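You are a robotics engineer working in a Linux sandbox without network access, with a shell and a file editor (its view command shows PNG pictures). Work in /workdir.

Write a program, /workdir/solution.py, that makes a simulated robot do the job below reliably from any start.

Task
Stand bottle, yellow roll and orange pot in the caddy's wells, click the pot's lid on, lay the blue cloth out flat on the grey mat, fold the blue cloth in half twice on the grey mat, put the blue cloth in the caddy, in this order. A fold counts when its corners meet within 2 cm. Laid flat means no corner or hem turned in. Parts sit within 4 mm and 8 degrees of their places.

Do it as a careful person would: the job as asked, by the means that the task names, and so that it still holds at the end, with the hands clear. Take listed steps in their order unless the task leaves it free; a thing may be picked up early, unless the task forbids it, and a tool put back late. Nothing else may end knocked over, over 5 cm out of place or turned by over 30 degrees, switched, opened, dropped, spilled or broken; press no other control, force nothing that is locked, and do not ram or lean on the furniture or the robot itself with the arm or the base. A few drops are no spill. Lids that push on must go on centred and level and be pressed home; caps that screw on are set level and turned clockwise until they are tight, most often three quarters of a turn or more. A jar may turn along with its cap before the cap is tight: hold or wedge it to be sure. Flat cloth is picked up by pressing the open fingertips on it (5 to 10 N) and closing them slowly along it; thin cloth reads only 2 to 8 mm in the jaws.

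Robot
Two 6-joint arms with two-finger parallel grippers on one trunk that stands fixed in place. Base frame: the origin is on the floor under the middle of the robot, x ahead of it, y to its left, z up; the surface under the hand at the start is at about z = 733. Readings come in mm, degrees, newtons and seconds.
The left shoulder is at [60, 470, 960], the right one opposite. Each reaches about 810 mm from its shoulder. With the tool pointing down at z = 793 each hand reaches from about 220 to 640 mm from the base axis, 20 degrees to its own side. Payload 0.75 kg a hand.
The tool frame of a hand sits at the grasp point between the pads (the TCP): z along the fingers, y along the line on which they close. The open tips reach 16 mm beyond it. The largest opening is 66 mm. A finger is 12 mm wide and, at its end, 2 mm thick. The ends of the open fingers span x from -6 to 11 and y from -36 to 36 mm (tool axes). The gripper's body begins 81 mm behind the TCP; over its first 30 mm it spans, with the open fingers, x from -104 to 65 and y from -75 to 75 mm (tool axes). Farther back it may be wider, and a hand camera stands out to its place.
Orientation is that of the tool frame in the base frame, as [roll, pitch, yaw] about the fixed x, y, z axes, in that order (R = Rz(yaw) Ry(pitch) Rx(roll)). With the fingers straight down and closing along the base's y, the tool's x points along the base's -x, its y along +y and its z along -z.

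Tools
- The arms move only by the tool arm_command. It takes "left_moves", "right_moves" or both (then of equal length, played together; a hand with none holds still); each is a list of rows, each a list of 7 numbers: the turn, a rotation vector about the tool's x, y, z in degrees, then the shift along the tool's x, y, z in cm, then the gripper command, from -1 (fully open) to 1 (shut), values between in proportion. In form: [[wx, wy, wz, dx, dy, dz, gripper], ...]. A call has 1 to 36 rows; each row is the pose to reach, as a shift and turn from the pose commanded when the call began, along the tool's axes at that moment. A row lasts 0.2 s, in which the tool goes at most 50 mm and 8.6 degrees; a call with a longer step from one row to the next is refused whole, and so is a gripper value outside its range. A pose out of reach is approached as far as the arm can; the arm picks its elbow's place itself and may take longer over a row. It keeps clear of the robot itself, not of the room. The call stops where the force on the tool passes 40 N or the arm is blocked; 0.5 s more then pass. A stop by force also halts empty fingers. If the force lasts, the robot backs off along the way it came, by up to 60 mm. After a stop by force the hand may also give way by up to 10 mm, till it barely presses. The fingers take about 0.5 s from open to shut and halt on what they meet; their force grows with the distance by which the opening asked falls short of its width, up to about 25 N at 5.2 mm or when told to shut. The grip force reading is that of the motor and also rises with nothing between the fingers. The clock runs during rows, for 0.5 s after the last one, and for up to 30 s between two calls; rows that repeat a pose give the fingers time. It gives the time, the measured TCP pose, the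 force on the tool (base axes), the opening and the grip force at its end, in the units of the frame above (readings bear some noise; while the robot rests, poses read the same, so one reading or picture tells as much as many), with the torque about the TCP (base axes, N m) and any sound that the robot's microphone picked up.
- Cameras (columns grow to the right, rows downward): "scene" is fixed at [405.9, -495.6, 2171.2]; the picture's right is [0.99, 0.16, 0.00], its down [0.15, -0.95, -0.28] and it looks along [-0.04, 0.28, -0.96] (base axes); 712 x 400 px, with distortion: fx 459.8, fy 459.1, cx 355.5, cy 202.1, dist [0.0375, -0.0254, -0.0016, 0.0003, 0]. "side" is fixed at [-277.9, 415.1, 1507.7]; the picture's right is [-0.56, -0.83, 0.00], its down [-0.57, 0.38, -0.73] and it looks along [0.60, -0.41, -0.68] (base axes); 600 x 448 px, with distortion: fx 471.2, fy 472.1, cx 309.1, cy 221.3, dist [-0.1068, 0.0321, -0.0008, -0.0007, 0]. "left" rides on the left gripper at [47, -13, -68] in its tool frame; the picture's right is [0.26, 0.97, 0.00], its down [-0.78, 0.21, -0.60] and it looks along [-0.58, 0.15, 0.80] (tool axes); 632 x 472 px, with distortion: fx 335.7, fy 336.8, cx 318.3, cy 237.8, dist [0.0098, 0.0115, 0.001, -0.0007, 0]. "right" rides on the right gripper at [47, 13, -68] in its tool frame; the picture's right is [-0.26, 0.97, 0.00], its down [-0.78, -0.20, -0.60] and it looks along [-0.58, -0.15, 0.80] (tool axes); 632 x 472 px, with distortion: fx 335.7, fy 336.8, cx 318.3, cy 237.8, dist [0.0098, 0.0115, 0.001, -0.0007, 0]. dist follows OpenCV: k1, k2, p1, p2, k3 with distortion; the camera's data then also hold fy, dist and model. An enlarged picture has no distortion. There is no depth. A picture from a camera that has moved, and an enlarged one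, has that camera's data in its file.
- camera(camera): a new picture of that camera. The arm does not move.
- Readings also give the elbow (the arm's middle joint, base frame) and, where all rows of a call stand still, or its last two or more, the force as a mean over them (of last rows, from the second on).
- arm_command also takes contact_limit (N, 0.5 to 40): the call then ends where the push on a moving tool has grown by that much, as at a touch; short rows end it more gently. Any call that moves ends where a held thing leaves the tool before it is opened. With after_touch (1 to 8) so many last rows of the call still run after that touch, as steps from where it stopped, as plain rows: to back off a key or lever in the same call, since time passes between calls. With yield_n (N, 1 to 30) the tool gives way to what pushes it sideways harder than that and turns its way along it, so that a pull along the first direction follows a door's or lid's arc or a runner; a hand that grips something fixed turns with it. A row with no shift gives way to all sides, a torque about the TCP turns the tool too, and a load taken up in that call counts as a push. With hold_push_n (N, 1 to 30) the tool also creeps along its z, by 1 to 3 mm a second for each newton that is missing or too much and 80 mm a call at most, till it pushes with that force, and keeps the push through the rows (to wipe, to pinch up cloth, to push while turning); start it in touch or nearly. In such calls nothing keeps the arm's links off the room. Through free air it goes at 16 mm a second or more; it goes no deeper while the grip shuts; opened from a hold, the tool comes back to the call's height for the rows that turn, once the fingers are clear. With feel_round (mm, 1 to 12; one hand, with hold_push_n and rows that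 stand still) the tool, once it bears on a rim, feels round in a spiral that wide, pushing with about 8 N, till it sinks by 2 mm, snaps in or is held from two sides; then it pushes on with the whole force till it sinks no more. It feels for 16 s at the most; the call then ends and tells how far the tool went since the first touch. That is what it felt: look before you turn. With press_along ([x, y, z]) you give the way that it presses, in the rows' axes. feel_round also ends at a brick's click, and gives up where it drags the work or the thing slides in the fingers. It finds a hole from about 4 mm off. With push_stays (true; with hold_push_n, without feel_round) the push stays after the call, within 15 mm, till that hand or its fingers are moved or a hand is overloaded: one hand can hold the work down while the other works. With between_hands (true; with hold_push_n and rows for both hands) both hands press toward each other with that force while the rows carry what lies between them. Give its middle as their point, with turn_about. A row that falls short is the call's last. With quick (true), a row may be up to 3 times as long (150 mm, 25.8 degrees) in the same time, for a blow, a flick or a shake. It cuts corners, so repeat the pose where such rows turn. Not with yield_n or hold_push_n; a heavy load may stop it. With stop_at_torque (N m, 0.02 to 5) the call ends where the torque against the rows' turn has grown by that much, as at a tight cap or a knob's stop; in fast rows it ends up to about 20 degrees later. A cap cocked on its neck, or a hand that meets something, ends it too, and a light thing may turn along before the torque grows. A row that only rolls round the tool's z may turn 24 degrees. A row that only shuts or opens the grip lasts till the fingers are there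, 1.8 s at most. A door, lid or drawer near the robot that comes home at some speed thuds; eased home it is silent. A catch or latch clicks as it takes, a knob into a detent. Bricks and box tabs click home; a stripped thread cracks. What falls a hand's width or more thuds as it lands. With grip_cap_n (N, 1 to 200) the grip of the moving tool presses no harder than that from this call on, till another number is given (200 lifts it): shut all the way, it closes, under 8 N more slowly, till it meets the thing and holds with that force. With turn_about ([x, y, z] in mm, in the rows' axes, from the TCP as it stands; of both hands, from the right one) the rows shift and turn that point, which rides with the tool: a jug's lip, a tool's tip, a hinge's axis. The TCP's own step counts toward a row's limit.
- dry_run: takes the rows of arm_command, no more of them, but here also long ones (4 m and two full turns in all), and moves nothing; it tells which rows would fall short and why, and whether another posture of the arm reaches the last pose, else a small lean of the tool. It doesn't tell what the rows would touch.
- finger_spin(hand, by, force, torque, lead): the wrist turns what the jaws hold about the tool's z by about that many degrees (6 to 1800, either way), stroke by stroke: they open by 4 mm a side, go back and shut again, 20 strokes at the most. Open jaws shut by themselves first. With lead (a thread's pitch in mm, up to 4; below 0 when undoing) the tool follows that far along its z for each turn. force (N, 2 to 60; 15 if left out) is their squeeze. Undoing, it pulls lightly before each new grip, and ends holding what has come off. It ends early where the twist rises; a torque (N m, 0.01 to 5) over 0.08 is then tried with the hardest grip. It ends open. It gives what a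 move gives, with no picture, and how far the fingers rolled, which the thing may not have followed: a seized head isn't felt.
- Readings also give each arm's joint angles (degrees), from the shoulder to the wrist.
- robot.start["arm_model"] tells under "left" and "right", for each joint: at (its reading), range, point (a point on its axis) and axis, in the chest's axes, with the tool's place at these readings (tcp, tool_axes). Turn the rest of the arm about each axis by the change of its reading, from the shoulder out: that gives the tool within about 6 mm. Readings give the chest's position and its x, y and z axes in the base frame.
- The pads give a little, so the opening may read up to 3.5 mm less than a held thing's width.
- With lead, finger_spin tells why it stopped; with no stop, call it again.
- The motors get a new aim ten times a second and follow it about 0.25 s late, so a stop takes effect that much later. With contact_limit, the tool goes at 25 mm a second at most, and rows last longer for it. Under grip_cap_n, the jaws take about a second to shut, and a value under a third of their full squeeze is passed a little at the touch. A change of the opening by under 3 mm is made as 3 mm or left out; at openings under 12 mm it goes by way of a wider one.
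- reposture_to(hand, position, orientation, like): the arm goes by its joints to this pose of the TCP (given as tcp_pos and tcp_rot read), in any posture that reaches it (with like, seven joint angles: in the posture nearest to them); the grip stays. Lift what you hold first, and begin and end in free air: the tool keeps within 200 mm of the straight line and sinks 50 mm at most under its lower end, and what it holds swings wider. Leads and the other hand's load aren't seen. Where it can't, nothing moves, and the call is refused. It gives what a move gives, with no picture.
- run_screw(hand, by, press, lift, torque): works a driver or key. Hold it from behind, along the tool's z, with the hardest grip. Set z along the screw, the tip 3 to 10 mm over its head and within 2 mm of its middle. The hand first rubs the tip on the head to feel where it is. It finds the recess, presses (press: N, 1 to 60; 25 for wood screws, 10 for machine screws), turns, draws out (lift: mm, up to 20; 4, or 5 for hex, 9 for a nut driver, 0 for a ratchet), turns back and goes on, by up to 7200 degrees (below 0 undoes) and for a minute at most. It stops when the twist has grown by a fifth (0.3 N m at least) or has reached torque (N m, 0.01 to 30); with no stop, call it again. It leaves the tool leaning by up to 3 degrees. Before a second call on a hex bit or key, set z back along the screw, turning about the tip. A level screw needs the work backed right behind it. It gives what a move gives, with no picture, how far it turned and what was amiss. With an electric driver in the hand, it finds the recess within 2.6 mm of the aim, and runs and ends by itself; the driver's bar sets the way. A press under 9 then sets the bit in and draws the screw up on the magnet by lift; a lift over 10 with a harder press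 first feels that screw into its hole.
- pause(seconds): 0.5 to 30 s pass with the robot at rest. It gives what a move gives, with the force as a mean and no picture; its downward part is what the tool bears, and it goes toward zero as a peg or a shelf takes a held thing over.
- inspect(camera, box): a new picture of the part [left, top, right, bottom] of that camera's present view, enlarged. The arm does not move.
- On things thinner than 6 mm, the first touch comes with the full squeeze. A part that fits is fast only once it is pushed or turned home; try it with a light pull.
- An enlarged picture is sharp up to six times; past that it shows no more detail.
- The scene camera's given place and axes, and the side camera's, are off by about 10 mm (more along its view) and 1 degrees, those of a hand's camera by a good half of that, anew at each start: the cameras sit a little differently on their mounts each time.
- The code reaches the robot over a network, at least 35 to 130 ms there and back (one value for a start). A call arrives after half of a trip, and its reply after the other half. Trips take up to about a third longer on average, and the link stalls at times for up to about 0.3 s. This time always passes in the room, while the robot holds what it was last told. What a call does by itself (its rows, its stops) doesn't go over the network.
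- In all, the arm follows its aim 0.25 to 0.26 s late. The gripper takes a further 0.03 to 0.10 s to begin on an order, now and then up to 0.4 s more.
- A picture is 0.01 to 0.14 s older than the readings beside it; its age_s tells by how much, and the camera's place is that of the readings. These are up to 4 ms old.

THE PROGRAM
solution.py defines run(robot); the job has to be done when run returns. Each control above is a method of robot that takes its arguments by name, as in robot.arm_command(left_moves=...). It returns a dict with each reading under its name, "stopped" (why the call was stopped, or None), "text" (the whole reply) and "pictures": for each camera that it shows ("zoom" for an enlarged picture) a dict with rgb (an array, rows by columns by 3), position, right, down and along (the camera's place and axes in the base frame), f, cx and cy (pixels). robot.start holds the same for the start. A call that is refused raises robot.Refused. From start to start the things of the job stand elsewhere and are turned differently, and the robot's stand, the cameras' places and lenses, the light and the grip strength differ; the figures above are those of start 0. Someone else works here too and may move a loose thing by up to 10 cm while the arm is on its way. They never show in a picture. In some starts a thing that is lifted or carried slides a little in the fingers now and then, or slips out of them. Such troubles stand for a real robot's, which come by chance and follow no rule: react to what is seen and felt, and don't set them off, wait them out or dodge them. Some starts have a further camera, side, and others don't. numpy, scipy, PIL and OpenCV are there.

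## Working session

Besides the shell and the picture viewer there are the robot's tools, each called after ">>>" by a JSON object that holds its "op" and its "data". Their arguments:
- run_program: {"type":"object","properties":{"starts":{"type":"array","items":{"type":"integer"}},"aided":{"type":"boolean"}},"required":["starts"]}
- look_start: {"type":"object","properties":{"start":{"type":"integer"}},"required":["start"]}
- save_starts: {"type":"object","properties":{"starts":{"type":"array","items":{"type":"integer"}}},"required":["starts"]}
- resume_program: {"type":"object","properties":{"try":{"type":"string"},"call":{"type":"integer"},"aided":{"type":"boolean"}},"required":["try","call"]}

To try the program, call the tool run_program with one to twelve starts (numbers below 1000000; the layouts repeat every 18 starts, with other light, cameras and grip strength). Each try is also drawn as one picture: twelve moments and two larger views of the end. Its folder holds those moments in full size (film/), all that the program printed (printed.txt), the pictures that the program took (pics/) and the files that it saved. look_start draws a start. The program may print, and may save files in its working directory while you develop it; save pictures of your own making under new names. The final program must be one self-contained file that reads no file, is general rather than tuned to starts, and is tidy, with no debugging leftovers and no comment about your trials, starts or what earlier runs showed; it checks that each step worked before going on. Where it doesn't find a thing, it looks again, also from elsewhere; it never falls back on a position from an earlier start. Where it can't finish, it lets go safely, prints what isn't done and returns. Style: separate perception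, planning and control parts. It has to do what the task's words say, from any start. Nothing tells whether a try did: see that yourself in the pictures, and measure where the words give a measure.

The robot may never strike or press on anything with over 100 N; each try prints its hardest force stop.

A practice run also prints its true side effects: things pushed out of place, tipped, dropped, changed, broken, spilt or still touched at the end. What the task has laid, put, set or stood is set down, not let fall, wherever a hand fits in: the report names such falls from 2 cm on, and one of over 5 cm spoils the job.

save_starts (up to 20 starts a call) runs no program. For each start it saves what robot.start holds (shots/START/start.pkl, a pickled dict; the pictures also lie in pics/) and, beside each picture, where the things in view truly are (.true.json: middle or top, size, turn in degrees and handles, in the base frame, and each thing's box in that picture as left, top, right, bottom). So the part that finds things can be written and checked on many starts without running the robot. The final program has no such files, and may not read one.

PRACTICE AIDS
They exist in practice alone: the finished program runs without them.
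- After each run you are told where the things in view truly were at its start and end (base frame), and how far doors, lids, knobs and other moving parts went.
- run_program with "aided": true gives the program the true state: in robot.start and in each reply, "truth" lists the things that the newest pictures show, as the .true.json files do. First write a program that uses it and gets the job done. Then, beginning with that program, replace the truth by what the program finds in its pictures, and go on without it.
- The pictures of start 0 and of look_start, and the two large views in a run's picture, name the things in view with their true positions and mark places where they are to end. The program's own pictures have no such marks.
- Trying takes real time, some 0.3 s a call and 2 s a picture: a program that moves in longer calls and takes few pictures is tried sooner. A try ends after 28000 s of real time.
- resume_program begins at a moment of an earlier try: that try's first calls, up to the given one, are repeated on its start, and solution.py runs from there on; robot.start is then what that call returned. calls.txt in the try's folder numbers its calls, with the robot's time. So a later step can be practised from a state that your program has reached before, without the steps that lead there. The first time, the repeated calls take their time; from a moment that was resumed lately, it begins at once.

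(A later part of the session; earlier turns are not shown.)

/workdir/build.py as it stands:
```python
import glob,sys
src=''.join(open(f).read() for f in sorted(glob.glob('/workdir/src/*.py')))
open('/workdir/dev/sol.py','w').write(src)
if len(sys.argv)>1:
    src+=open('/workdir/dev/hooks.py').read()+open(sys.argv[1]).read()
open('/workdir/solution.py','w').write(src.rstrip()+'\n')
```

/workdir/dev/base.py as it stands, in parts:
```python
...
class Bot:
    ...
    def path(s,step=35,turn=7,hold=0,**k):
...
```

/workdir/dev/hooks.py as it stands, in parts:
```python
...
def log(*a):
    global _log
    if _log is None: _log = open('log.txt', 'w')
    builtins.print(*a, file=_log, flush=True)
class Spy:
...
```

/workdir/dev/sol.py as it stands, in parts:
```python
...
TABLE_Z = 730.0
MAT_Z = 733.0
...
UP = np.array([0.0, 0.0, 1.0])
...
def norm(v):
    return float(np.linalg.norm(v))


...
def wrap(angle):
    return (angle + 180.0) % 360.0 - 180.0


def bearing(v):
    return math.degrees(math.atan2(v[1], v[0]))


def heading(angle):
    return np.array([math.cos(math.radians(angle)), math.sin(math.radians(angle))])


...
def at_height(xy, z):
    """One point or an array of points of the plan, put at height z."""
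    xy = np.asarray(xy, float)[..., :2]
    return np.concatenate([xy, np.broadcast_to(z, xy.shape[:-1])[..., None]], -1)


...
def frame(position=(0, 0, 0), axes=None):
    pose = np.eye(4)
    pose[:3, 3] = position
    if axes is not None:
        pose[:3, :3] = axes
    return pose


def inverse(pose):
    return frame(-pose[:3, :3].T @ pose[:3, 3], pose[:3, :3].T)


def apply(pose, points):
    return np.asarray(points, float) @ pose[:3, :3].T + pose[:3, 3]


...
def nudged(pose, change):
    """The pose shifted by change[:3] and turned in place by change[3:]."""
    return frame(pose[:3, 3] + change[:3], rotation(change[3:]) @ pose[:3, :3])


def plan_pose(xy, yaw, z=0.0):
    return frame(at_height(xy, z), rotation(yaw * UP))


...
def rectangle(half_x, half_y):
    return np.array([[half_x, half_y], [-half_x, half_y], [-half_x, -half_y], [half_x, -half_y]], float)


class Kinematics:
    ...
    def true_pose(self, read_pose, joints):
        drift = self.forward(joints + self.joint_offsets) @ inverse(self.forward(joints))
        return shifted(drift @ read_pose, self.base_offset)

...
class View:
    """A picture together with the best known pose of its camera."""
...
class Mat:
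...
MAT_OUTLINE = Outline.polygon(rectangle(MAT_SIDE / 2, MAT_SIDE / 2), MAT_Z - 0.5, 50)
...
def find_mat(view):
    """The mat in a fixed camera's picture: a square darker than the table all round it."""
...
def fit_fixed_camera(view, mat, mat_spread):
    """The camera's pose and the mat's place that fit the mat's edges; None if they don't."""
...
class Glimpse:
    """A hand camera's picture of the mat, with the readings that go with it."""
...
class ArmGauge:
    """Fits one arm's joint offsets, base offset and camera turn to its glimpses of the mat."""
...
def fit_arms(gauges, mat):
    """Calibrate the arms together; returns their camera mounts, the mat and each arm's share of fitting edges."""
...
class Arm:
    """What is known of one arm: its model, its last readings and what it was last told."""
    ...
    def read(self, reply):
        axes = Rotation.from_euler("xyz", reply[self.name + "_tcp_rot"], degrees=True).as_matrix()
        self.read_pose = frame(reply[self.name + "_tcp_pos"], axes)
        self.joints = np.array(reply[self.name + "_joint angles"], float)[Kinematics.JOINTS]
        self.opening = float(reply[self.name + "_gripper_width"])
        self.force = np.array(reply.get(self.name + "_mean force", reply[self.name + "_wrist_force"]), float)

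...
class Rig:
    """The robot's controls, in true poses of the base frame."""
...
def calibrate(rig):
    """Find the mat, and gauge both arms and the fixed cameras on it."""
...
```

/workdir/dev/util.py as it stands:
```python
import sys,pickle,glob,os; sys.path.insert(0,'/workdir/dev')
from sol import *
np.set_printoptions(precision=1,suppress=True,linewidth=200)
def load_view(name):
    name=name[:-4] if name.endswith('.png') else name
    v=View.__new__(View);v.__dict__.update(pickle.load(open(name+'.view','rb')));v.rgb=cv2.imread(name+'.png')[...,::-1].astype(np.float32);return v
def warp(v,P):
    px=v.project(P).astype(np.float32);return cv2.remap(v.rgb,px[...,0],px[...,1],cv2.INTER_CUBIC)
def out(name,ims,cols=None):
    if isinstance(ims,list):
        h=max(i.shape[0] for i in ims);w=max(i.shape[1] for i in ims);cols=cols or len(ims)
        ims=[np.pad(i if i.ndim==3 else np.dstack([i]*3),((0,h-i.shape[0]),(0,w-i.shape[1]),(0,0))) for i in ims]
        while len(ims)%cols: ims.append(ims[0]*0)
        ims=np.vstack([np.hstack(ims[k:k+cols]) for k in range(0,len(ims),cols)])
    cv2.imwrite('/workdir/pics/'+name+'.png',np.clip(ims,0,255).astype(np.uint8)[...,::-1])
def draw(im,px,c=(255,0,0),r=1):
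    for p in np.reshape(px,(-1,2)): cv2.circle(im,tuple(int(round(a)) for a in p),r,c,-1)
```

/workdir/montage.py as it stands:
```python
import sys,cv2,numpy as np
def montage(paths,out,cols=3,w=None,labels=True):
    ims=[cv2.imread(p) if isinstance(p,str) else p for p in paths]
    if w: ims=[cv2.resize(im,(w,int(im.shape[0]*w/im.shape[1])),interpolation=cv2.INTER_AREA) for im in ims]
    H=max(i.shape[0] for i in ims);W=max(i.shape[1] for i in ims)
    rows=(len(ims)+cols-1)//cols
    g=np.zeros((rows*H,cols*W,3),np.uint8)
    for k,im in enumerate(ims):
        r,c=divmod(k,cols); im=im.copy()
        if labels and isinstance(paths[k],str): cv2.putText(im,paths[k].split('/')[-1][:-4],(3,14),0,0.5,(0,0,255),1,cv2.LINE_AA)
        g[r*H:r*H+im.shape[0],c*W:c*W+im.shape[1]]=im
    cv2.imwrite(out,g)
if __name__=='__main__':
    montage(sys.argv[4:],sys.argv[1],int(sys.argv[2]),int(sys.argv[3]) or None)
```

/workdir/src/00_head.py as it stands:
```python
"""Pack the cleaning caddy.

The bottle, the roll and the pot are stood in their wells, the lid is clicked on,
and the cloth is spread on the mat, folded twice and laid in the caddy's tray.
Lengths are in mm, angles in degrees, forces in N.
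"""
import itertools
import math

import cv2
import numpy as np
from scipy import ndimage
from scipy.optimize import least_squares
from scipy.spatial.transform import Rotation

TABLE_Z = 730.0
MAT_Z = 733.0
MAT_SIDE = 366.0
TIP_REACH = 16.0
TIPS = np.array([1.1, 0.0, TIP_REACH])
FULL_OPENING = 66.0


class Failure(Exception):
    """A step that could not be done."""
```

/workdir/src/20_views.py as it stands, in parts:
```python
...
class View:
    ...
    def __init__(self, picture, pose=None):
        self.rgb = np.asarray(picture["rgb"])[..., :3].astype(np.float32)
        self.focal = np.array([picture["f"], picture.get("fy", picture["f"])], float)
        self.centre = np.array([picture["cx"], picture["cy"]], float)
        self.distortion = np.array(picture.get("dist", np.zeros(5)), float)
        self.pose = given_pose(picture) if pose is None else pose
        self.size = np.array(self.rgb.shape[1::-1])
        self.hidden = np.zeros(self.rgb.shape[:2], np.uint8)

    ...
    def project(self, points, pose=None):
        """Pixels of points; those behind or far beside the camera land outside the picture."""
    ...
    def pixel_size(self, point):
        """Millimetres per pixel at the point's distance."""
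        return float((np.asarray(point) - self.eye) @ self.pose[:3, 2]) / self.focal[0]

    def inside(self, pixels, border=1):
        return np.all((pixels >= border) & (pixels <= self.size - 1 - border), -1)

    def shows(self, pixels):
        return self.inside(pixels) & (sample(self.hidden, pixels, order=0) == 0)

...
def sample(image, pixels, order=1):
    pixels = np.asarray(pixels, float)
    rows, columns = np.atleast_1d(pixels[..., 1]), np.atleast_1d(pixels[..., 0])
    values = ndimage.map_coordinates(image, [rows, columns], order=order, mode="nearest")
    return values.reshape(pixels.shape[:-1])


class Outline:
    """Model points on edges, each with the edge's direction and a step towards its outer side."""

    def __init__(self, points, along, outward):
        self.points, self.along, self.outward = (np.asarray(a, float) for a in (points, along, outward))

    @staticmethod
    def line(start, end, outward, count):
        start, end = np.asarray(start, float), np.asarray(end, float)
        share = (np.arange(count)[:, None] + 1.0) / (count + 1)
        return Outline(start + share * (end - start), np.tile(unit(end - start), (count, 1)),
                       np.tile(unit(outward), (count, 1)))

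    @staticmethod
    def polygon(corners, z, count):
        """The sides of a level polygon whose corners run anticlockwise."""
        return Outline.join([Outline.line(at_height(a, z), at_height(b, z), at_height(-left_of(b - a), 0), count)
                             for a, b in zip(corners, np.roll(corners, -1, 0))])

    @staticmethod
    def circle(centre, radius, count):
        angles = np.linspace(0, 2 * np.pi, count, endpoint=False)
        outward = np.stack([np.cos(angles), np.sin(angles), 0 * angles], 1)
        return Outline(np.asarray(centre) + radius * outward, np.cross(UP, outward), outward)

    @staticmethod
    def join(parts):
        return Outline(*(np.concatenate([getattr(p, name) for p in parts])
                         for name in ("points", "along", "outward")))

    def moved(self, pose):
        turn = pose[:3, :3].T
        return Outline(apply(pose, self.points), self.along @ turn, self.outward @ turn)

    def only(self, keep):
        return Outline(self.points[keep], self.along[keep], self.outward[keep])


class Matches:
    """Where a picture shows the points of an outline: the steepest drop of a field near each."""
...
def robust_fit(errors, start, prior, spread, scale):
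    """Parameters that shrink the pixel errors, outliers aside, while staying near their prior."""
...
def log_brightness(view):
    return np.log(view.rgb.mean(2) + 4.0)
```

View /workdir/pics/m.png

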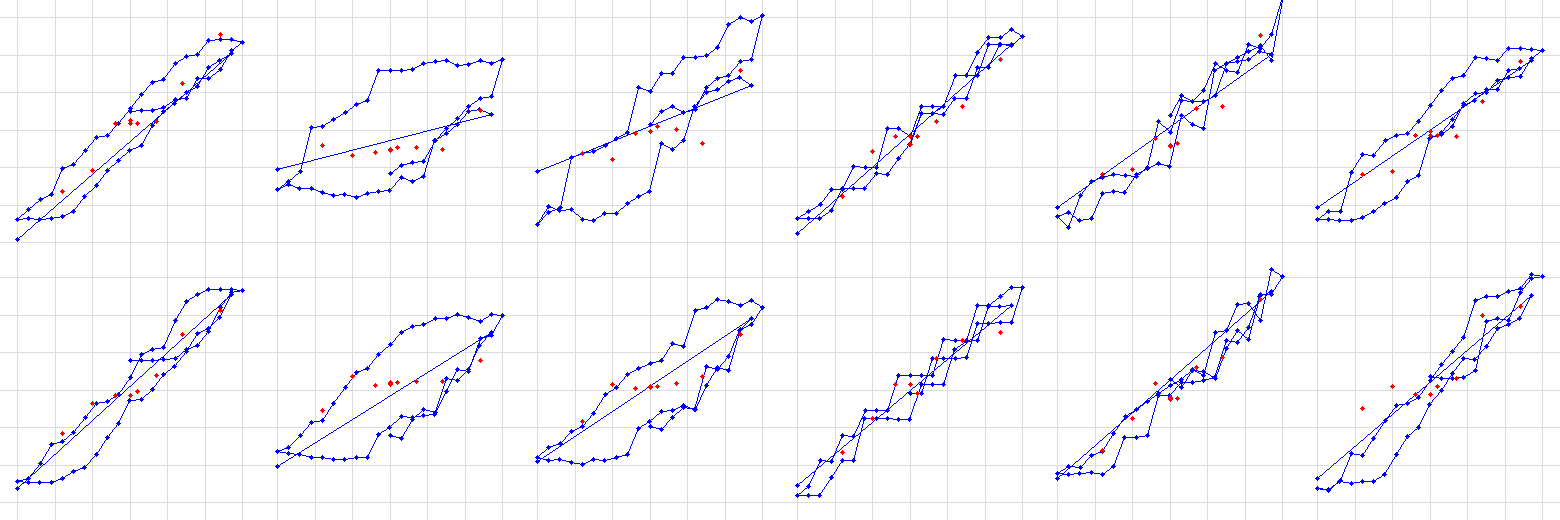

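```bash
cd /workdir; cat > src/22_colour.py <<'E'
# =============================================================================
# Perception: colours
# =============================================================================

# Hue, the hue's tolerance, and the saturation that counts in full.
TINTS = {"orange": (22, 17, 0.5), "yellow": (49, 17, 0.5), "green": (145, 55, 0.3),
         "blue": (210, 32, 0.45), "pale blue": (215, 50, 0.17)}


def balanced(view):
    """The picture scaled so that its bright, nearly neutral surfaces are white (1, 1, 1)."""
    if "balanced" not in view.fields:
        pixels = view.rgb[::4, ::4].reshape(-1, 3)
        top, low = pixels.max(1), pixels.min(1)
        neutral = pixels[(top - low < 0.22 * top) & (top < 252) & (top > 45)]
        if len(neutral) < 100:
            neutral = np.full((1, 3), 200.0)
        level = neutral.mean(1)
        bright = neutral[level >= np.percentile(level, 60)]
        cast = np.median(bright / bright.mean(1, keepdims=True), 0)
        smooth = cv2.GaussianBlur(view.rgb, (0, 0), 0.7)
        view.fields["balanced"] = (smooth / (cast * np.percentile(pixels.mean(1), 97))).astype(np.float32)
    return view.fields["balanced"]


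def coloured(view):
    image = balanced(view)
    return image.max(2) - image.min(2) > 0.25 * image.max(2) + 0.03


def colour_field(view, colour):
    """An image that is higher by about 1 on things of the colour than beside them."""
    if colour not in view.fields:
        image = balanced(view)
        saturation = (image.max(2) - image.min(2)) / (image.max(2) + 0.04)
        plain = np.clip((0.42 - saturation) / 0.15, 0, 1)
        if colour == "black":
            field = -plain * np.log(image.mean(2) + 0.02) / 0.5
        elif colour == "white":
            field = (plain * np.log(image.mean(2) + 0.02) - 1.5 * (1 - plain)) / 0.5
        elif colour == "shade":
            field = -log_brightness(view) / 0.4
        else:
            hue, tolerance, full = TINTS[colour]
            off = np.abs(wrap(cv2.cvtColor(image, cv2.COLOR_RGB2HSV)[..., 0] - hue))
            field = np.clip(2.5 - 2.5 * off / tolerance, 0, 1) * np.clip(saturation / full, 0, 1)
            if colour == "pale blue":
                field *= plain
        view.fields[colour] = field.astype(np.float32)
    return view.fields[colour]


E
sed -i 's/        self.hidden = np.zeros(self.rgb.shape\[:2\], np.uint8)/&\n        self.fields = {}/' src/20_views.py
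sed -i 's/;return v$/;v.fields={};return v/' dev/util.py
cat > src/27_parts.py <<'E'
# =============================================================================
# Perception: bottle, roll, pot, lid and caddy
# =============================================================================

class Band:
    """A stretch of one colour on a round part; with a top, the part's end face belongs to it."""

    def __init__(self, colour, radius, low, high, top_radius=None):
        self.colour, self.radius, self.low, self.high, self.top_radius = colour, radius, low, high, top_radius

    def outline(self, eye):
        """The band's borders as they show from the eye, in the part's own frame."""
        facing = bearing(eye)
        half = math.degrees(math.acos(min(self.radius / max(norm(eye[:2]), 1e-6), 0.999)))
        near, far = (facing - 0.9 * half, facing + 0.9 * half), (facing + half, facing + 360 - half)
        if self.top_radius and eye[2] > self.high:
            pieces = [Outline.arc(self.top_radius, self.high, *far, 24, (1, 0.5))]
        else:
            pieces = [Outline.arc(self.radius, self.high, *near, 12, (-0.5, 1))]
        pieces.append(Outline.arc(self.radius, self.low, *near, 14, (0.7, -0.7)))
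        for angle in (facing - half, facing + half):
            side = self.radius * heading(angle)
            pieces.append(Outline.line(at_height(side, self.low), at_height(side, self.high), at_height(side, 0),
                                       int((self.high - self.low) / 3)))
        return Outline.join(pieces)


class Part:
    """A round part. Its frame sits in the middle of its foot, with z along its axis."""

    def __init__(self, name, radius, height, grip_height, grip_width, bands, well=None):
        self.name, self.radius, self.height, self.bands, self.well = name, radius, height, bands, well
        self.grip_height, self.grip_width = grip_height, grip_width

    def outlines(self, pose, eye):
        return [(band.colour, band.outline(apply(inverse(pose), eye))) for band in self.bands]

    def hull(self, pose):
        return apply(pose, np.concatenate([Outline.arc(self.radius, z, 0, 345, 24).points for z in (0, self.height)]))


BOTTLE = Part("bottle", 20, 104, 58, 40, well=(-71.0, 98.0), bands=[
    Band("blue", 11.7, 86.5, 104, 11.5), Band("pale blue", 20, 34.7, 70.8), Band("white", 20, 1, 34.7)])
ROLL = Part("roll", 14, 85, 60, 28, well=(77.0, 98.0), bands=[
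    Band("yellow", 14, 67.3, 85, 12.8), Band("yellow", 14, 1.2, 37)])
POT = Part("pot", 26, 60, 48, 52, well=(6.0, 98.0), bands=[Band("orange", 26, 0.7, 60, 25.7)])
LID = Part("lid", 27, 27, 21, 22, well=POT.well, bands=[Band("black", 27, 7, 11, 26.5)])
PARTS = (BOTTLE, ROLL, POT, LID)

RIM_Z = 760.0
FLOOR_Z = 734.0
TRAY_CENTRE = np.array([0.0, -35.0])
TRAY_HALF = 95.0


def fit_outlines(view, outlines, pose, spread, reaches):
    """Move a thing till its outlines lie on the picture's edges; returns its pose and the share that do."""
    x = np.zeros(6)
    scale = view.pixel_size(pose[:3, 3])
    for reach in reaches:
        pixels = max(reach / scale, 2.0)
        shapes = outlines(nudged(pose, x))
        matches = [Matches(view, colour_field(view, colour), shape.moved(nudged(pose, x)), pixels, 0.25)
                   for colour, shape in shapes]

        def errors(x):
            placed = nudged(pose, x)
            return np.concatenate([m.errors(apply(placed, shape.points)) for m, (_, shape) in zip(matches, shapes)])

        x = robust_fit(errors, x, 0, np.asarray(spread, float), max(pixels / 4, 0.8))
    fitting = (np.abs(errors(x)) < max(1.0 / scale, 1.2)).sum()
    visible = sum(m.visible.sum() for m in matches)
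    return nudged(pose, x), fitting / max(visible, 0.4 * sum(len(m.visible) for m in matches))


def fit_part(view, part, pose, spread, reaches=(6, 3, 1.5)):
    return fit_outlines(view, lambda pose: part.outlines(pose, view.eye), pose, spread, reaches)


def best_placings(view, part, feet, axes):
    """Of many places for the part's foot and axis, those that best match the picture, the best first."""
    band = part.bands[0]
    heads = view.project(feet + axes * (band.low + band.high) / 2)
    likely = view.inside(heads) & (sample(colour_field(view, band.colour), heads) > (1.7 if part is LID else 0.5))
    feet, axes = feet[likely], axes[likely]
    if not len(feet):
        return []
    towards = view.eye - feet
    heights = (towards * axes).sum(1, keepdims=True)
    facing = towards - heights * axes
    distances = np.linalg.norm(facing, axis=1, keepdims=True)
    facing /= distances
    turns = np.stack([facing, np.cross(axes, facing), axes], 1)
    eye = np.array([np.median(distances), 0, np.median(heights)])
    steps = []
    for colour, shape in part.outlines(np.eye(4), eye):
        inner, outer = (view.project(feet[:, None] + (shape.points + s * shape.outward) @ turns) for s in (-3.5, 3.5))
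        field = colour_field(view, colour)
        step = np.clip(sample(field, inner) - sample(field, outer), 0, 0.7)
        steps.append(np.where(view.shows(inner) & view.shows(outer), step, 0.2))
    score, placings = np.concatenate(steps, 1).mean(1), []
    while len(placings) < 3 and score.max() > 0.22:
        k = score.argmax()
        placings.append(frame(feet[k], turns[k].T))
        score[np.linalg.norm(feet - feet[k], axis=1) < 15] = 0
    return placings


def plan_grid(low, high, step):
    return np.stack(np.meshgrid(np.arange(low[0], high[0], step), np.arange(low[1], high[1], step)), -1).reshape(-1, 2)


def find_part(view, part, low, high, floor):
    """The pose of the part, standing within a box of the plan on ground of height floor(points); or None."""
    places = plan_grid(low, high, 2.5)
    feet = at_height(places, floor(places))
    fits = [fit_part(view, part, pose, [8, 8, 0.7, 0.3, 0.3, 1])
            for pose in best_placings(view, part, feet, np.tile(UP, (len(feet), 1)))]
    pose, share = max(fits, key=lambda fit: fit[1], default=(None, 0))
    return frame(pose[:3, 3]) if share > 0.45 else None


class Caddy:
    """The caddy's frame sits in the middle of its underside, with the wells at its +y end."""

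    def __init__(self, pose):
        self.pose = pose

    def point(self, xy, z=FLOOR_Z):
        return apply(self.pose, at_height(xy, z - TABLE_Z))

    def seat(self, part):
        """Where the part's foot is when it is home."""
        return self.point(part.well, FLOOR_Z + (POT.height - 7 if part is LID else 0))

    def outlines(self, pose, eye):
        eye, rim = apply(inverse(pose), eye), RIM_Z - TABLE_Z
        hollows = [Outline.circle(at_height(part.well, rim), part.radius + 1.2, 40) for part in PARTS[:3]]
        hollows.append(Outline.polygon(TRAY_CENTRE + rectangle(TRAY_HALF, TRAY_HALF), rim, 24))
        sides = [Outline.polygon(TRAY_CENTRE + rectangle(TRAY_HALF + 3, TRAY_HALF + 3), z, 24) for z in (rim, 0)]
        sides += [Outline.polygon([0, 98] + rectangle(95, 34), z, 16) for z in (4, 0)]
        seen = [side.only((((eye - side.points) * side.outward).sum(1) > 0) == (k % 2 == 1))
                for k, side in enumerate(sides)]
        border = Outline.join(seen)
        return [("shade", Outline.join(hollows)), ("green", border.only(np.abs(border.points[:, 1] - 63.5) > 1))]

    def fitted(self, view, reaches=(5, 2.5, 1.5)):
        """The caddy as the picture shows it, and how well it fits."""
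        pose, share = fit_outlines(view, lambda pose: self.outlines(pose, view.eye), self.pose,
                                   [10, 10, 1.0, 0.1, 0.1, 3], reaches)
        return Caddy(pose), share


def plan_image(view, field, low, high, step, z):
    """The field as seen on a level plane; the first index runs along x, the second along y."""
    grid = np.stack(np.meshgrid(np.arange(low[0], high[0], step), np.arange(low[1], high[1], step), indexing="ij"), -1)
    pixels = view.project(at_height(grid, z))
    return np.where(view.inside(pixels), sample(field, pixels), 0).astype(np.float32), grid


def find_caddy(view, low, high):
    """The caddy within a box of the plan, or None."""
    green, grid = plan_image(view, colour_field(view, "green"), low, high, 2.0, 745.0)
    labels, count = ndimage.label(ndimage.binary_opening(green > 0.6, iterations=2))
    if not count:
        return None
    blob = grid[labels == 1 + np.bincount(labels.ravel())[1:].argmax()]
    centre, _, angle = cv2.minAreaRect(blob.astype(np.float32))
    fits = [Caddy(plan_pose(centre, angle + turn, TABLE_Z)).fitted(view, (14, 7, 3, 1.5)) for turn in (0, 90, 180, 270)]
    caddy, share = max(fits, key=lambda fit: fit[1])
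    return caddy if share > 0.45 else None


E
python3 - <<'E'
s=open('/workdir/src/20_views.py').read()
a=s.index('    @staticmethod\n    def circle');b=s.index('    @staticmethod\n    def join')
s=s[:a]+'''    @staticmethod
    def arc(radius, z, start, end, count, outward=(1, 0)):
        """An arc about the z axis; its outer side lies so far away from the axis and so far up."""
        angles = np.radians(np.linspace(start, end, count))
        radial = np.stack([np.cos(angles), np.sin(angles), 0 * angles], 1)
        return Outline(radius * radial + z * UP, np.cross(UP, radial), outward[0] * radial + outward[1] * UP)

    @staticmethod
    def circle(centre, radius, count):
        return Outline.arc(radius, 0, 0, 360 - 360 / count, count).moved(frame(centre))

'''+s[b:]
open('/workdir/src/20_views.py','w').write(s)
E
cat > dev/t1.py <<'E'
from util import *
import time
ims=[]
def overlay(v,shapes,pose,im=None):
    im=v.rgb.copy() if im is None else im
    for c,s in shapes: draw(im,v.project(apply(pose,s.points)),(255,0,0) if c!='green' else (255,0,255),1)
    return im
for d in('runs/005_start1/','runs/005_start5/','runs/005_start8/'):
    t=pickle.load(open(d+'truth.pkl','rb'));mat=Mat(*pickle.load(open(d+'state.pkl','rb'))['more']['mat'])
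    W=mat.pose@inverse(plan_pose(t['grey mat_top']['top'],0))
    for n,p in zip(('small cleaner bottle','bag roll','shard pot','shard pot lid'),PARTS):
        v=load_view(d+'z_scene_'+p.name);t0=time.time();P=find_part(v,p,(230,100),(700,520),lambda x:730.)
        if P is None: print(d,p.name,'none');continue
        print(d,p.name,(P[:3,3]-apply(W,t[n]['centre']))[:2],P[2,3].round(1),fit_part(v,p,P,[8,8,.7,.3,.3,1])[1].round(2),round(time.time()-t0,2))
        c=v.project(P[:3,3]+UP*p.height/2).astype(int);ims.append(np.pad(overlay(v,p.outlines(P,v.eye),P),((150,150),(150,150),(0,0)))[c[1]+25:c[1]+275,c[0]+25:c[0]+275])
    v=load_view(d+'z_scene_caddy');t0=time.time();c=find_caddy(v,(200,-600),(750,-100))
    print('caddy',(c.pose[:3,3]-apply(W,t['caddy']['centre']))[:2],c.pose[2,3],bearing(c.pose[:2,0])-t['caddy']['yaw']-mat.yaw,c.fitted(v)[1],time.time()-t0)
    ims.append(cv2.resize(overlay(v,c.outlines(c.pose,v.eye),c.pose),None,fx=.62,fy=.62,interpolation=cv2.INTER_AREA)[:,60:-60])
out('m',ims,5)
E
python3 build.py; python3 dev/t1.py
```

```text
runs/005_start1/ bottle [ 2.6 -3.8] 729.3 0.68 0.27
runs/005_start1/ roll [ 1.7 -2.7] 730.1 0.89 0.13
runs/005_start1/ pot [ 1.8 -3.2] 729.4 0.91 0.17
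runs/005_start1/ lid [ 0.3 -3.3] 730.0 0.78 0.18
caddy [1.3 4. ] 724.8300013083519 -0.4205709052838609 0.9047619047619048 0.44016170501708984
runs/005_start5/ bottle [-0.1 -3.4] 729.7 0.58 0.25
runs/005_start5/ roll [ 1.9 -2.4] 730.2 0.64 0.13
runs/005_start5/ pot [-1.  -2.7] 729.9 0.96 0.17
runs/005_start5/ lid [ 0.8 -3.9] 730.0 0.78 0.18
caddy [-0.8  2.4] 725.5283348828146 0.09801586963578446 0.8571428571428571 0.45842576026916504
runs/005_start8/ bottle [ 1.5 -2.4] 729.4 0.68 0.3
runs/005_start8/ roll [ 2.7 -3. ] 730.0 0.89 0.14
runs/005_start8/ pot [ 2.6 -4.4] 729.4 0.91 0.19
runs/005_start8/ lid [ 0.4 -6.1] 730.1 0.78 0.19
caddy [0.5 3.3] 723.1476290225345 0.09694992076753983 0.9047619047619048 0.4340066909790039
```

View /workdir/pics/m.png

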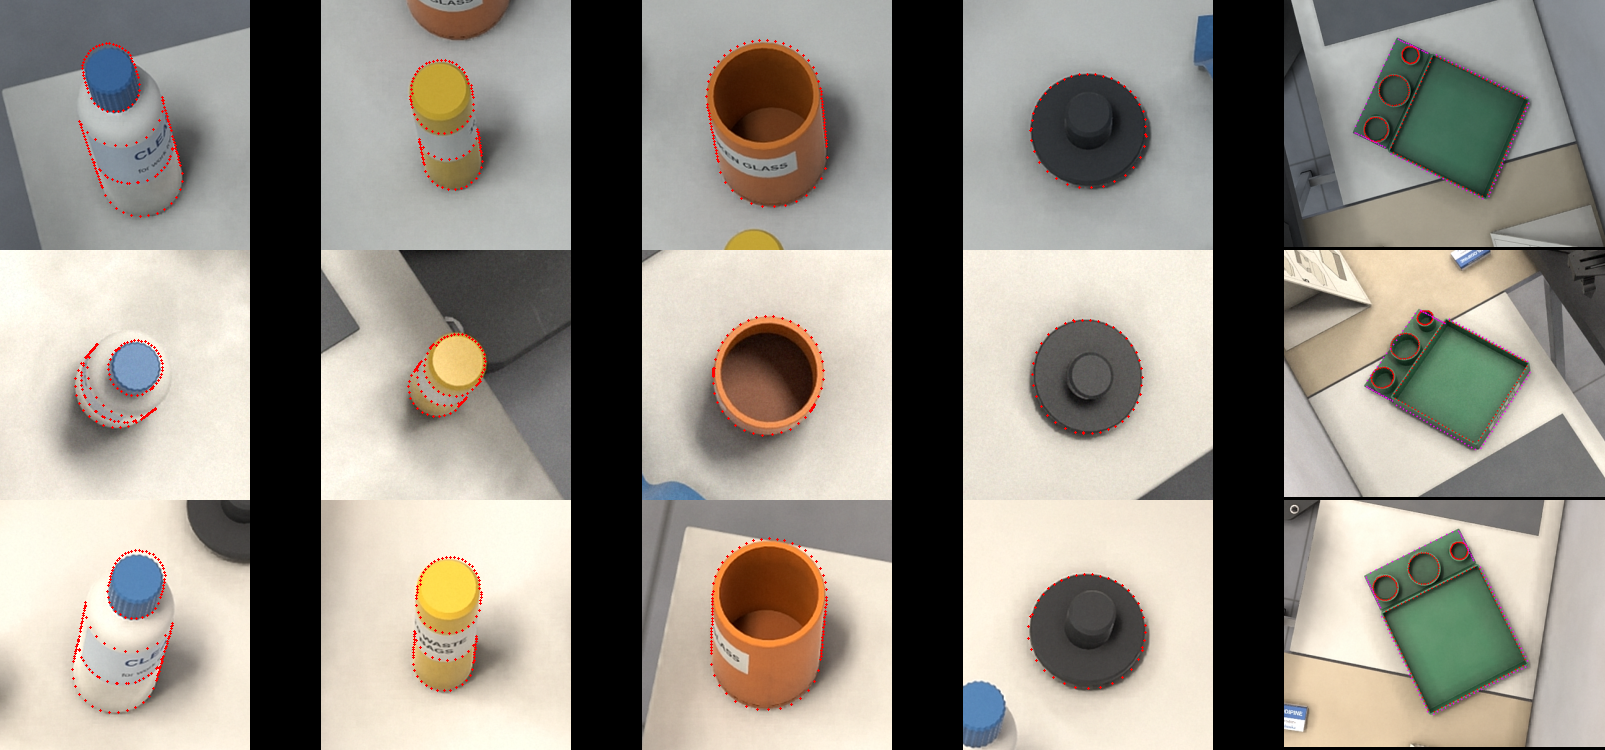

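```bash
cd /workdir; cat dev/calib2.py | head -40; ls runs/013_start1/pics | head -30; cat runs/013_start1/pics/*left.json | head -c 900
```

```text
import sys; sys.path.insert(0,'/workdir/dev')
from base import *
from scipy.optimize import least_squares
J=[0,1,3,4,5,6]
def chain(m,q):
    R=np.eye(3);t=np.zeros(3);ax=[];pt=[]
    for j in J:
        a=R@np.array(m['axis'][j]);p=R@np.array(m['point'][j])+t;a/=np.linalg.norm(a);ax.append(a);pt.append(p+[0,0,960])
        Q=Rot.from_rotvec(a*np.radians(q[j]-m['at'][j])).as_matrix();R=Q@R;t=Q@(t-p)+p
    return frame(R@m['tcp']+t+[0,0,960],R@np.array(m['tool_axes']).T),np.array(ax),np.array(pt)
def grav(ax,pt,T):
    cs=[(0.8,(pt[1]+pt[2])/2,1),(0.8,(pt[2]+pt[4])/2,2),(0.9,T[:3,3]-100*T[:3,2],5)]
    return np.array([sum(np.cross((c-pt[j])/1000,[0,0,-9.8*m])@ax[j] for m,c,k in cs if k>=j) for j in range(6)])
for run in sys.argv[1:]:
  start,out=pickle.load(open(run+'/fit.pkl','rb'))
  for hh in('right','left'):
    D=[(r,p,T,sd) for h,r,p,T,g,sd in out if g and h==hh];m=start['arm_model'][hh]
    e=[gap(chain(m,r[hh+'_joint angles'])[0],read(r,hh)) for r,p,T,sd in D];print(run,hh,len(D),'fk',np.round(np.max(e,0),2))
    pre=[(chain(m,r[hh+'_joint angles']),read(r,hh),camT(p),T) for r,p,T,sd in D]
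    def f(x,mode):
        o=[]
        for (Tk,ax,pt),Tr,C,T in pre:
            dq=x[:6].copy()
            if 'g' in mode: dq+=x[12:18]*grav(ax,pt,Tr)
            M=np.eye(4)
            for j in range(6):
                Q=Rot.from_rotvec(ax[j]*np.radians(dq[j])).as_matrix();M=M@frame(pt[j]-Q@pt[j],Q)
            E=frame(x[6:9],Rot.from_rotvec(np.radians(x[9:12])).as_matrix())
            P=M@Tr@E@np.linalg.inv(Tr)@C
            if 'b' in mode: P[:3,3]+=x[18:21]
            o+=list(P[:3,3]-T[:3,3])+list(4*Rot.from_matrix(P[:3,:3]@T[:3,:3].T).as_rotvec(degrees=True))
        return np.r_[o,x[:6]/10,x[6:9]/20,x[9:12]/3,x[12:18]/2,x[18:]/40]
    for mode in('','g','b','gb'):
        r=least_squares(f,np.zeros(21),args=(mode,));res=r.fun[:-21].reshape(-1,6)
        print('  ',mode.ljust(2),'rms',np.round(res.std(0)/[1,1,1,4,4,4],2),'dq',np.round(r.x[:6],1),'cam',np.round(r.x[6:12],1),'g',np.round(r.x[12:18],2) if 'g' in mode else '','b',np.round(r.x[18:],1) if 'b' in mode else '')
000_left.json
000_left.png
000_right.json
000_right.png
000_scene.json
000_scene.png
000_side.json
000_side.png
002_scene.json
002_scene.png
004_left.json
004_left.png
006_left.json
006_left.png
009_left.json
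009_left.png
012_left.json
012_left.png
014_left.json
014_left.png
017_left.json
017_left.png
021_right.json
021_right.png
023_right.json
023_right.png
026_right.json
026_right.png
028_right.json
028_right.png
{"position": [294.8, 292.5, 1051.9], "right": [-0.2542, 0.9671, 0.0119], "down": [0.7854, 0.1993, 0.5861], "along": [0.5644, 0.1584, -0.8101], "f": 335.7, "cx": 318.3, "cy": 237.8, "fy": 336.8, "dist": [0.0098, 0.0115, 0.001, -0.0007, 0], "model": "radial", "age_s": 0.033}{"position": [285.2, 210.1, 1055.7], "right": [0.5395, 0.842, -0.007], "down": [0.6792, -0.4301, 0.5948], "along": [0.4978, -0.3256, -0.8038], "f": 335.7, "cx": 318.3, "cy": 237.8, "fy": 336.8, "dist": [0.0098, 0.0115, 0.001, -0.0007, 0], "model": "radial", "age_s": 0.031}{"position": [407.1, 281.3, 996.2], "right": [0.9942, -0.075, 0.0773], "down": [-0.107, -0.7647, 0.6355], "along": [0.0115, -0.64, -0.7682], "f": 335.7, "cx": 318.3, "cy": 237.8, "fy": 336.8, "dist": [0.0098, 0.0115, 0.001, -0.0007, 0], "model": "radial", "age_s": 0.026}{"position": [468.1, 208.5, 938.1], "right": [0.602, -0.6817, 0.4158], "down": [-0.
```

```bash
cd /workdir; cat > dev/e9.py <<'E'
def run(robot):
    robot=Spy(robot);rig=Rig(robot);G=[];old=rig.glimpse
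    def g(a):
        r=old(a);G.append((a.name,robot.last['pictures'][a.name],r.read_pose,r.joints,r.opening));return r
    rig.glimpse=g;mat=calibrate(rig)
    pickle.dump((robot.start,G,mat.centre),open('gl.pkl','wb'))
E
python3 build.py dev/e9.py
cat > dev/t2.py <<'E'
from util import *
import sol
for d in sys.argv[1:]:
  start,G,c=pickle.load(open(d+'/gl.pkl','rb'));m=[t for t in start['truth'] if t['name']=='grey mat'][0]['top'];print(d,m)
  for side in(366,368,370,372):
    sol.MAT_OUTLINE=Outline.polygon(rectangle(side/2,side/2),MAT_Z-.5,50)
    arms=[Arm(h,start) for h in('left','right')]
    gs=[ArmGauge(a.kinematics,a.mount,[Glimpse(View(p),*r) for h,p,*r in G if h==a.name]) for a in arms]
    mounts,mat,sh=fit_arms(gs,Mat(c,0));o=sol.MAT_OUTLINE.moved(mat.pose);E=[]
    for g,mt in zip(gs,mounts):
        e=np.concatenate([mm.errors(o.points,g.kinematics.true_pose(q.read_pose,q.joints)@mt) for mm,q in zip(g.matches,g.glimpses)]);E.append(np.mean(np.minimum(abs(e),2)))
    print(side,np.round(E,3).tolist(),mat.centre,round(mat.yaw,2),[a.kinematics.base_offset for a in arms])
E
```

```text
(no output)
```

>>> {"op": "run_program", "data": {"starts": [1,5,16], "aided": true}}

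```text
start 1: the program crashed; ended at 47 s after 29 calls; force stops 0; side effects: none; picture: runs/015_start1/film.png
truly, at the start (base frame, mm): caddy middle [464.0, -336.0, 745.0], turned 50.0 degrees; small cleaner bottle middle [307.0, 428.0, 782.0], turned 63.0 degrees; bag roll middle [372.0, 295.0, 772.0], turned 105.0 degrees; shard pot middle [396.0, 380.0, 760.0], turned -47.0 degrees; shard pot lid middle [486.0, 284.0, 743.0], turned 111.0 degrees; blue cloth middle [630.0, 314.0, 751.0], its own corners [[656.0, 418.0, 731.0], [650.0, 329.0, 731.0], [580.0, 196.0, 734.0], [553.0, 328.0, 731.0]], 26% lying open; grey mat top [475.0, 29.0, 733.0], turned -90.0 degrees; caddy top [491.0, -358.0, 734.0], turned 50.0 degrees
truly, at the end (base frame, mm): caddy middle [464.0, -336.0, 745.0], turned 50.0 degrees; small cleaner bottle middle [307.0, 428.0, 782.0], turned 63.0 degrees; bag roll middle [372.0, 295.0, 772.0], turned 105.0 degrees; shard pot middle [396.0, 380.0, 760.0], turned -47.0 degrees; shard pot lid middle [486.0, 284.0, 743.0], turned 111.0 degrees; blue cloth middle [630.0, 314.0, 751.0], its own corners [[656.0, 418.0, 731.0], [650.0, 329.0, 731.0], [580.0, 196.0, 734.0], [553.0, 328.0, 731.0]], 26% lying open; grey mat top [475.0, 29.0, 733.0], turned -90.0 degrees; caddy top [491.0, -358.0, 734.0], turned 50.0 degrees; green tablet carton middle [128.0, -555.0, 738.0], turned -2.0 degrees
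Traceback (most recent call last):
  File "solution.py", line 1133, in run
    rig.glimpse=g;mat=calibrate(rig)
                      ~~~~~~~~~^^^^^
  File "solution.py", line 1032, in calibrate
    raise Failure("the scene camera could not be gauged on the mat")
<run_path>.Failure: the scene camera could not be gauged on the mat

start 5: the program ran to its end; ended at 49 s after 30 calls; force stops 0; side effects: none; picture: runs/015_start5/film.png
truly, at the start (base frame, mm): caddy middle [443.0, -340.0, 745.0], turned -152.0 degrees; small cleaner bottle middle [368.0, 323.0, 782.0], turned 13.0 degrees; bag roll middle [274.0, 260.0, 772.0], turned -113.0 degrees; shard pot middle [482.0, 295.0, 760.0], turned 32.0 degrees; shard pot lid middle [417.0, 432.0, 743.0], turned 141.0 degrees; blue cloth middle [603.0, 363.0, 748.0], its own corners [[628.0, 449.0, 731.0], [596.0, 362.0, 731.0], [563.0, 220.0, 731.0], [533.0, 391.0, 733.0]], 24% lying open; grey mat top [475.0, 29.0, 733.0], turned -90.0 degrees; caddy top [426.0, -309.0, 734.0], turned -152.0 degrees
truly, at the end (base frame, mm): caddy middle [443.0, -340.0, 745.0], turned -152.0 degrees; small cleaner bottle middle [368.0, 323.0, 782.0], turned 13.0 degrees; bag roll middle [274.0, 260.0, 772.0], turned -113.0 degrees; shard pot middle [482.0, 295.0, 760.0], turned 32.0 degrees; shard pot lid middle [417.0, 432.0, 743.0], turned 141.0 degrees; blue cloth middle [603.0, 363.0, 748.0], its own corners [[628.0, 449.0, 731.0], [596.0, 362.0, 731.0], [563.0, 220.0, 731.0], [533.0, 391.0, 733.0]], 24% lying open; grey mat top [475.0, 29.0, 733.0], turned -90.0 degrees; caddy top [426.0, -309.0, 734.0], turned -152.0 degrees

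start 16: the program ran to its end; ended at 49 s after 30 calls; force stops 0; side effects: none; picture: runs/015_start16/film.png
truly, at the start (base frame, mm): caddy middle [539.0, -390.0, 745.0], turned -38.0 degrees; small cleaner bottle middle [439.0, 229.0, 782.0], turned -101.0 degrees; bag roll middle [396.0, 352.0, 772.0], turned 169.0 degrees; shard pot middle [520.0, 227.0, 760.0], turned 165.0 degrees; shard pot lid middle [538.0, 377.0, 743.0], turned -108.0 degrees; blue cloth middle [658.0, 261.0, 746.0], its own corners [[670.0, 343.0, 731.0], [669.0, 266.0, 731.0], [624.0, 120.0, 734.0], [626.0, 245.0, 745.0]], 21% lying open; grey mat top [525.0, -21.0, 733.0], turned -90.0 degrees; caddy top [518.0, -417.0, 734.0], turned -38.0 degrees
truly, at the end (base frame, mm): caddy middle [539.0, -390.0, 745.0], turned -38.0 degrees; small cleaner bottle middle [439.0, 229.0, 782.0], turned -101.0 degrees; bag roll middle [396.0, 352.0, 772.0], turned 169.0 degrees; shard pot middle [520.0, 227.0, 760.0], turned 165.0 degrees; shard pot lid middle [538.0, 377.0, 743.0], turned -108.0 degrees; blue cloth middle [658.0, 261.0, 746.0], its own corners [[670.0, 343.0, 731.0], [669.0, 266.0, 731.0], [624.0, 120.0, 734.0], [626.0, 245.0, 745.0]], 21% lying open; grey mat top [525.0, -21.0, 733.0], turned -90.0 degrees; caddy top [518.0, -417.0, 734.0], turned -38.0 degrees
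```

```bash
cd /workdir; python3 dev/t2.py runs/015_*
```

```text
Traceback (most recent call last):
  File "/workdir/dev/t2.py", line 4, in <module>
    start,G,c=pickle.load(open(d+'/gl.pkl','rb'));m=[t for t in start['truth'] if t['name']=='grey mat'][0]['top'];print(d,m)
                          ~~~~^^^^^^^^^^^^^^^^^^
FileNotFoundError: [Errno 2] No such file or directory: 'runs/015_start1/gl.pkl'
```

```bash
cd /workdir; python3 dev/t2.py runs/015_start5 runs/015_start16; ls runs/015_start1/pics | tail -4; python3 montage.py pics/m.png 2 600 runs/015_start1/pics/002_scene.png runs/015_start1/pics/*zoom*.png
```

```text
runs/015_start5 [475.0, 29.0, 733.0]
366 [0.47, 0.538] [474.5  32.9] 0.52 [array([ 0.6, -4.9,  1.6]), array([-0.6,  4.9,  1.6])]
368 [0.439, 0.466] [476.6  32.7] 0.48 [array([ 0.5, -3.3,  1.8]), array([-0.6,  3.3,  1.8])]
370 [0.419, 0.43] [478.7  32.5] 0.46 [array([ 0.5, -1.8,  2.2]), array([-0.6,  1.8,  1.9])]
372 [0.418, 0.43] [480.8  32.3] 0.44 [array([ 0.5, -0.3,  2.4]), array([-0.6,  0.3,  1.9])]
runs/015_start16 [525.0, -21.0, 733.0]
366 [0.557, 0.394] [528.5 -22.8] -0.2 [array([-0.2, -2.7,  0.3]), array([ 0.2,  2.7, -0.3])]
368 [0.474, 0.37] [530.9 -22.4] -0.15 [array([-0.2, -1.4,  0.4]), array([ 0.2,  1.4, -0.3])]
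370 [0.44, 0.394] [533.4 -22.1] -0.12 [array([-0.2, -0.2,  0.7]), array([ 0.1,  0.2, -0.4])]
372 [0.441, 0.451] [535.8 -21.7] -0.1 [array([-0.2,  1. ,  0.8]), array([ 0.1, -1. , -0.5])]
033_right.json
033_right.png
036_zoom.json
036_zoom.png
```

View /workdir/pics/m.png

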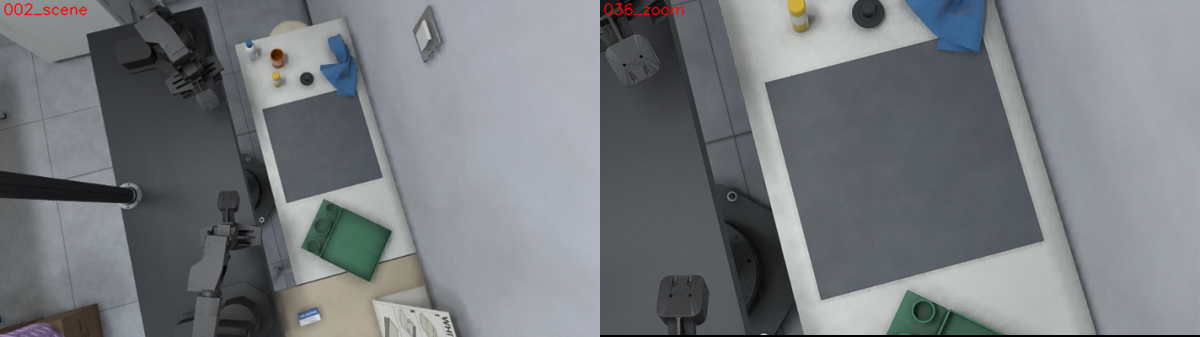

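```bash
cd /workdir; sed -i 's/MAT_SIDE = 366.0/MAT_SIDE = 370.0/' src/00_head.py; python3 build.py; cat >> dev/util.py <<'E'
import json
def pic(path):
    p=json.load(open(path[:-4]+'.json'));p['rgb']=cv2.imread(path)[...,::-1];return p
E
python3 - <<'E'
import sys; sys.path.insert(0,'/workdir/dev')
from util import *
v=View(pic('runs/015_start1/pics/036_zoom.png'));m=find_mat(v);print(m.centre,m.yaw);f=fit_fixed_camera(v,m,40.);print(f and (f[0][:3,3]-v.eye,f[1].centre))
im=v.rgb.copy();im[v.hidden>0]=(255,0,255);draw(im,v.project(MAT_OUTLINE.moved(m.pose).points));out('m',im)
v=View(pic('runs/015_start1/pics/002_scene.png'));m=find_mat(v);print(m.centre,m.yaw)
E
```

```text
[480.  28.] 0.0
(array([0.4, 0.3, 6.4]), array([479.1,  28.1]))
[476.  32.] 0.0
```

View /workdir/pics/m.png

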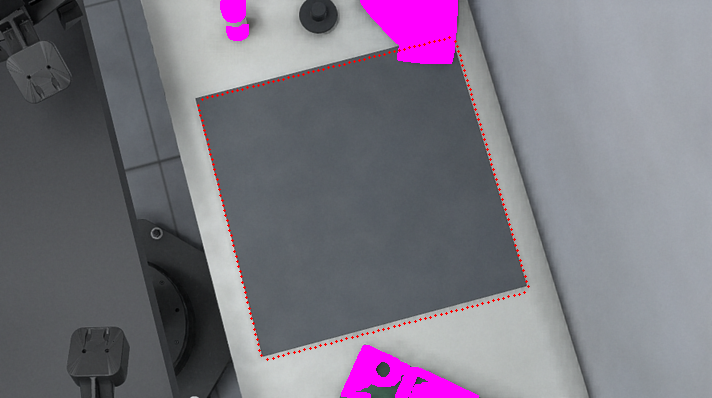

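```bash
cd /workdir; python3 - <<'E'
import sys; sys.path.insert(0,'/workdir/dev')
from util import *
import sol
old=sol.robust_fit
def rf(errors,start,prior,spread,scale):
    x=old(errors,start,prior,spread,scale);e=errors(x);print('  ',round(scale,1),x,len(e),(abs(e)<1).sum(),np.median(abs(e)).round(2));return x
sol.robust_fit=rf
for side in(366,370):
    sol.MAT_OUTLINE=Outline.polygon(rectangle(side/2,side/2),MAT_Z-.5,50)
    v=View(pic('runs/015_start1/pics/036_zoom.png'));m=find_mat(v);print(m.centre,m.yaw);f=fit_fixed_camera(v,m,40.);print(bool(f))
E
```

```text
[ 340. -404.] -14.0
   3.2 [-0.1 -0.2  0.  -0.   0.  -0.   0.8  3.3  0. ] 3 1 1.56
   1.6 [-0.1 -0.3 -0.  -0.1  0.  -0.1  1.1  4.6  0.9] 3 2 0.72
   0.8 [-0.1 -0.3  0.  -0.1  0.   0.   1.1  4.8 -0.1] 1 1 0.0
   0.5 [-0.  -0.2  0.  -0.   0.   0.   0.7  2.9 -0.1] 1 1 0.0
False
[480.  28.] 0.0
   3.2 [-0.1 -0.2  4.4 -0.1 -0.1 -0.   0.9  3.5  0.4] 187 186 0.13
   1.6 [-0.  -0.1  5.6 -0.3 -0.  -0.   0.2  1.   0.4] 188 187 0.16
   0.8 [ 0.1  0.   6.4 -0.4  0.  -0.  -1.4 -0.5  0.4] 188 187 0.16
   0.5 [ 0.4  0.3  6.4 -0.3  0.   0.  -0.9  0.1  0.5] 188 187 0.15
True
```

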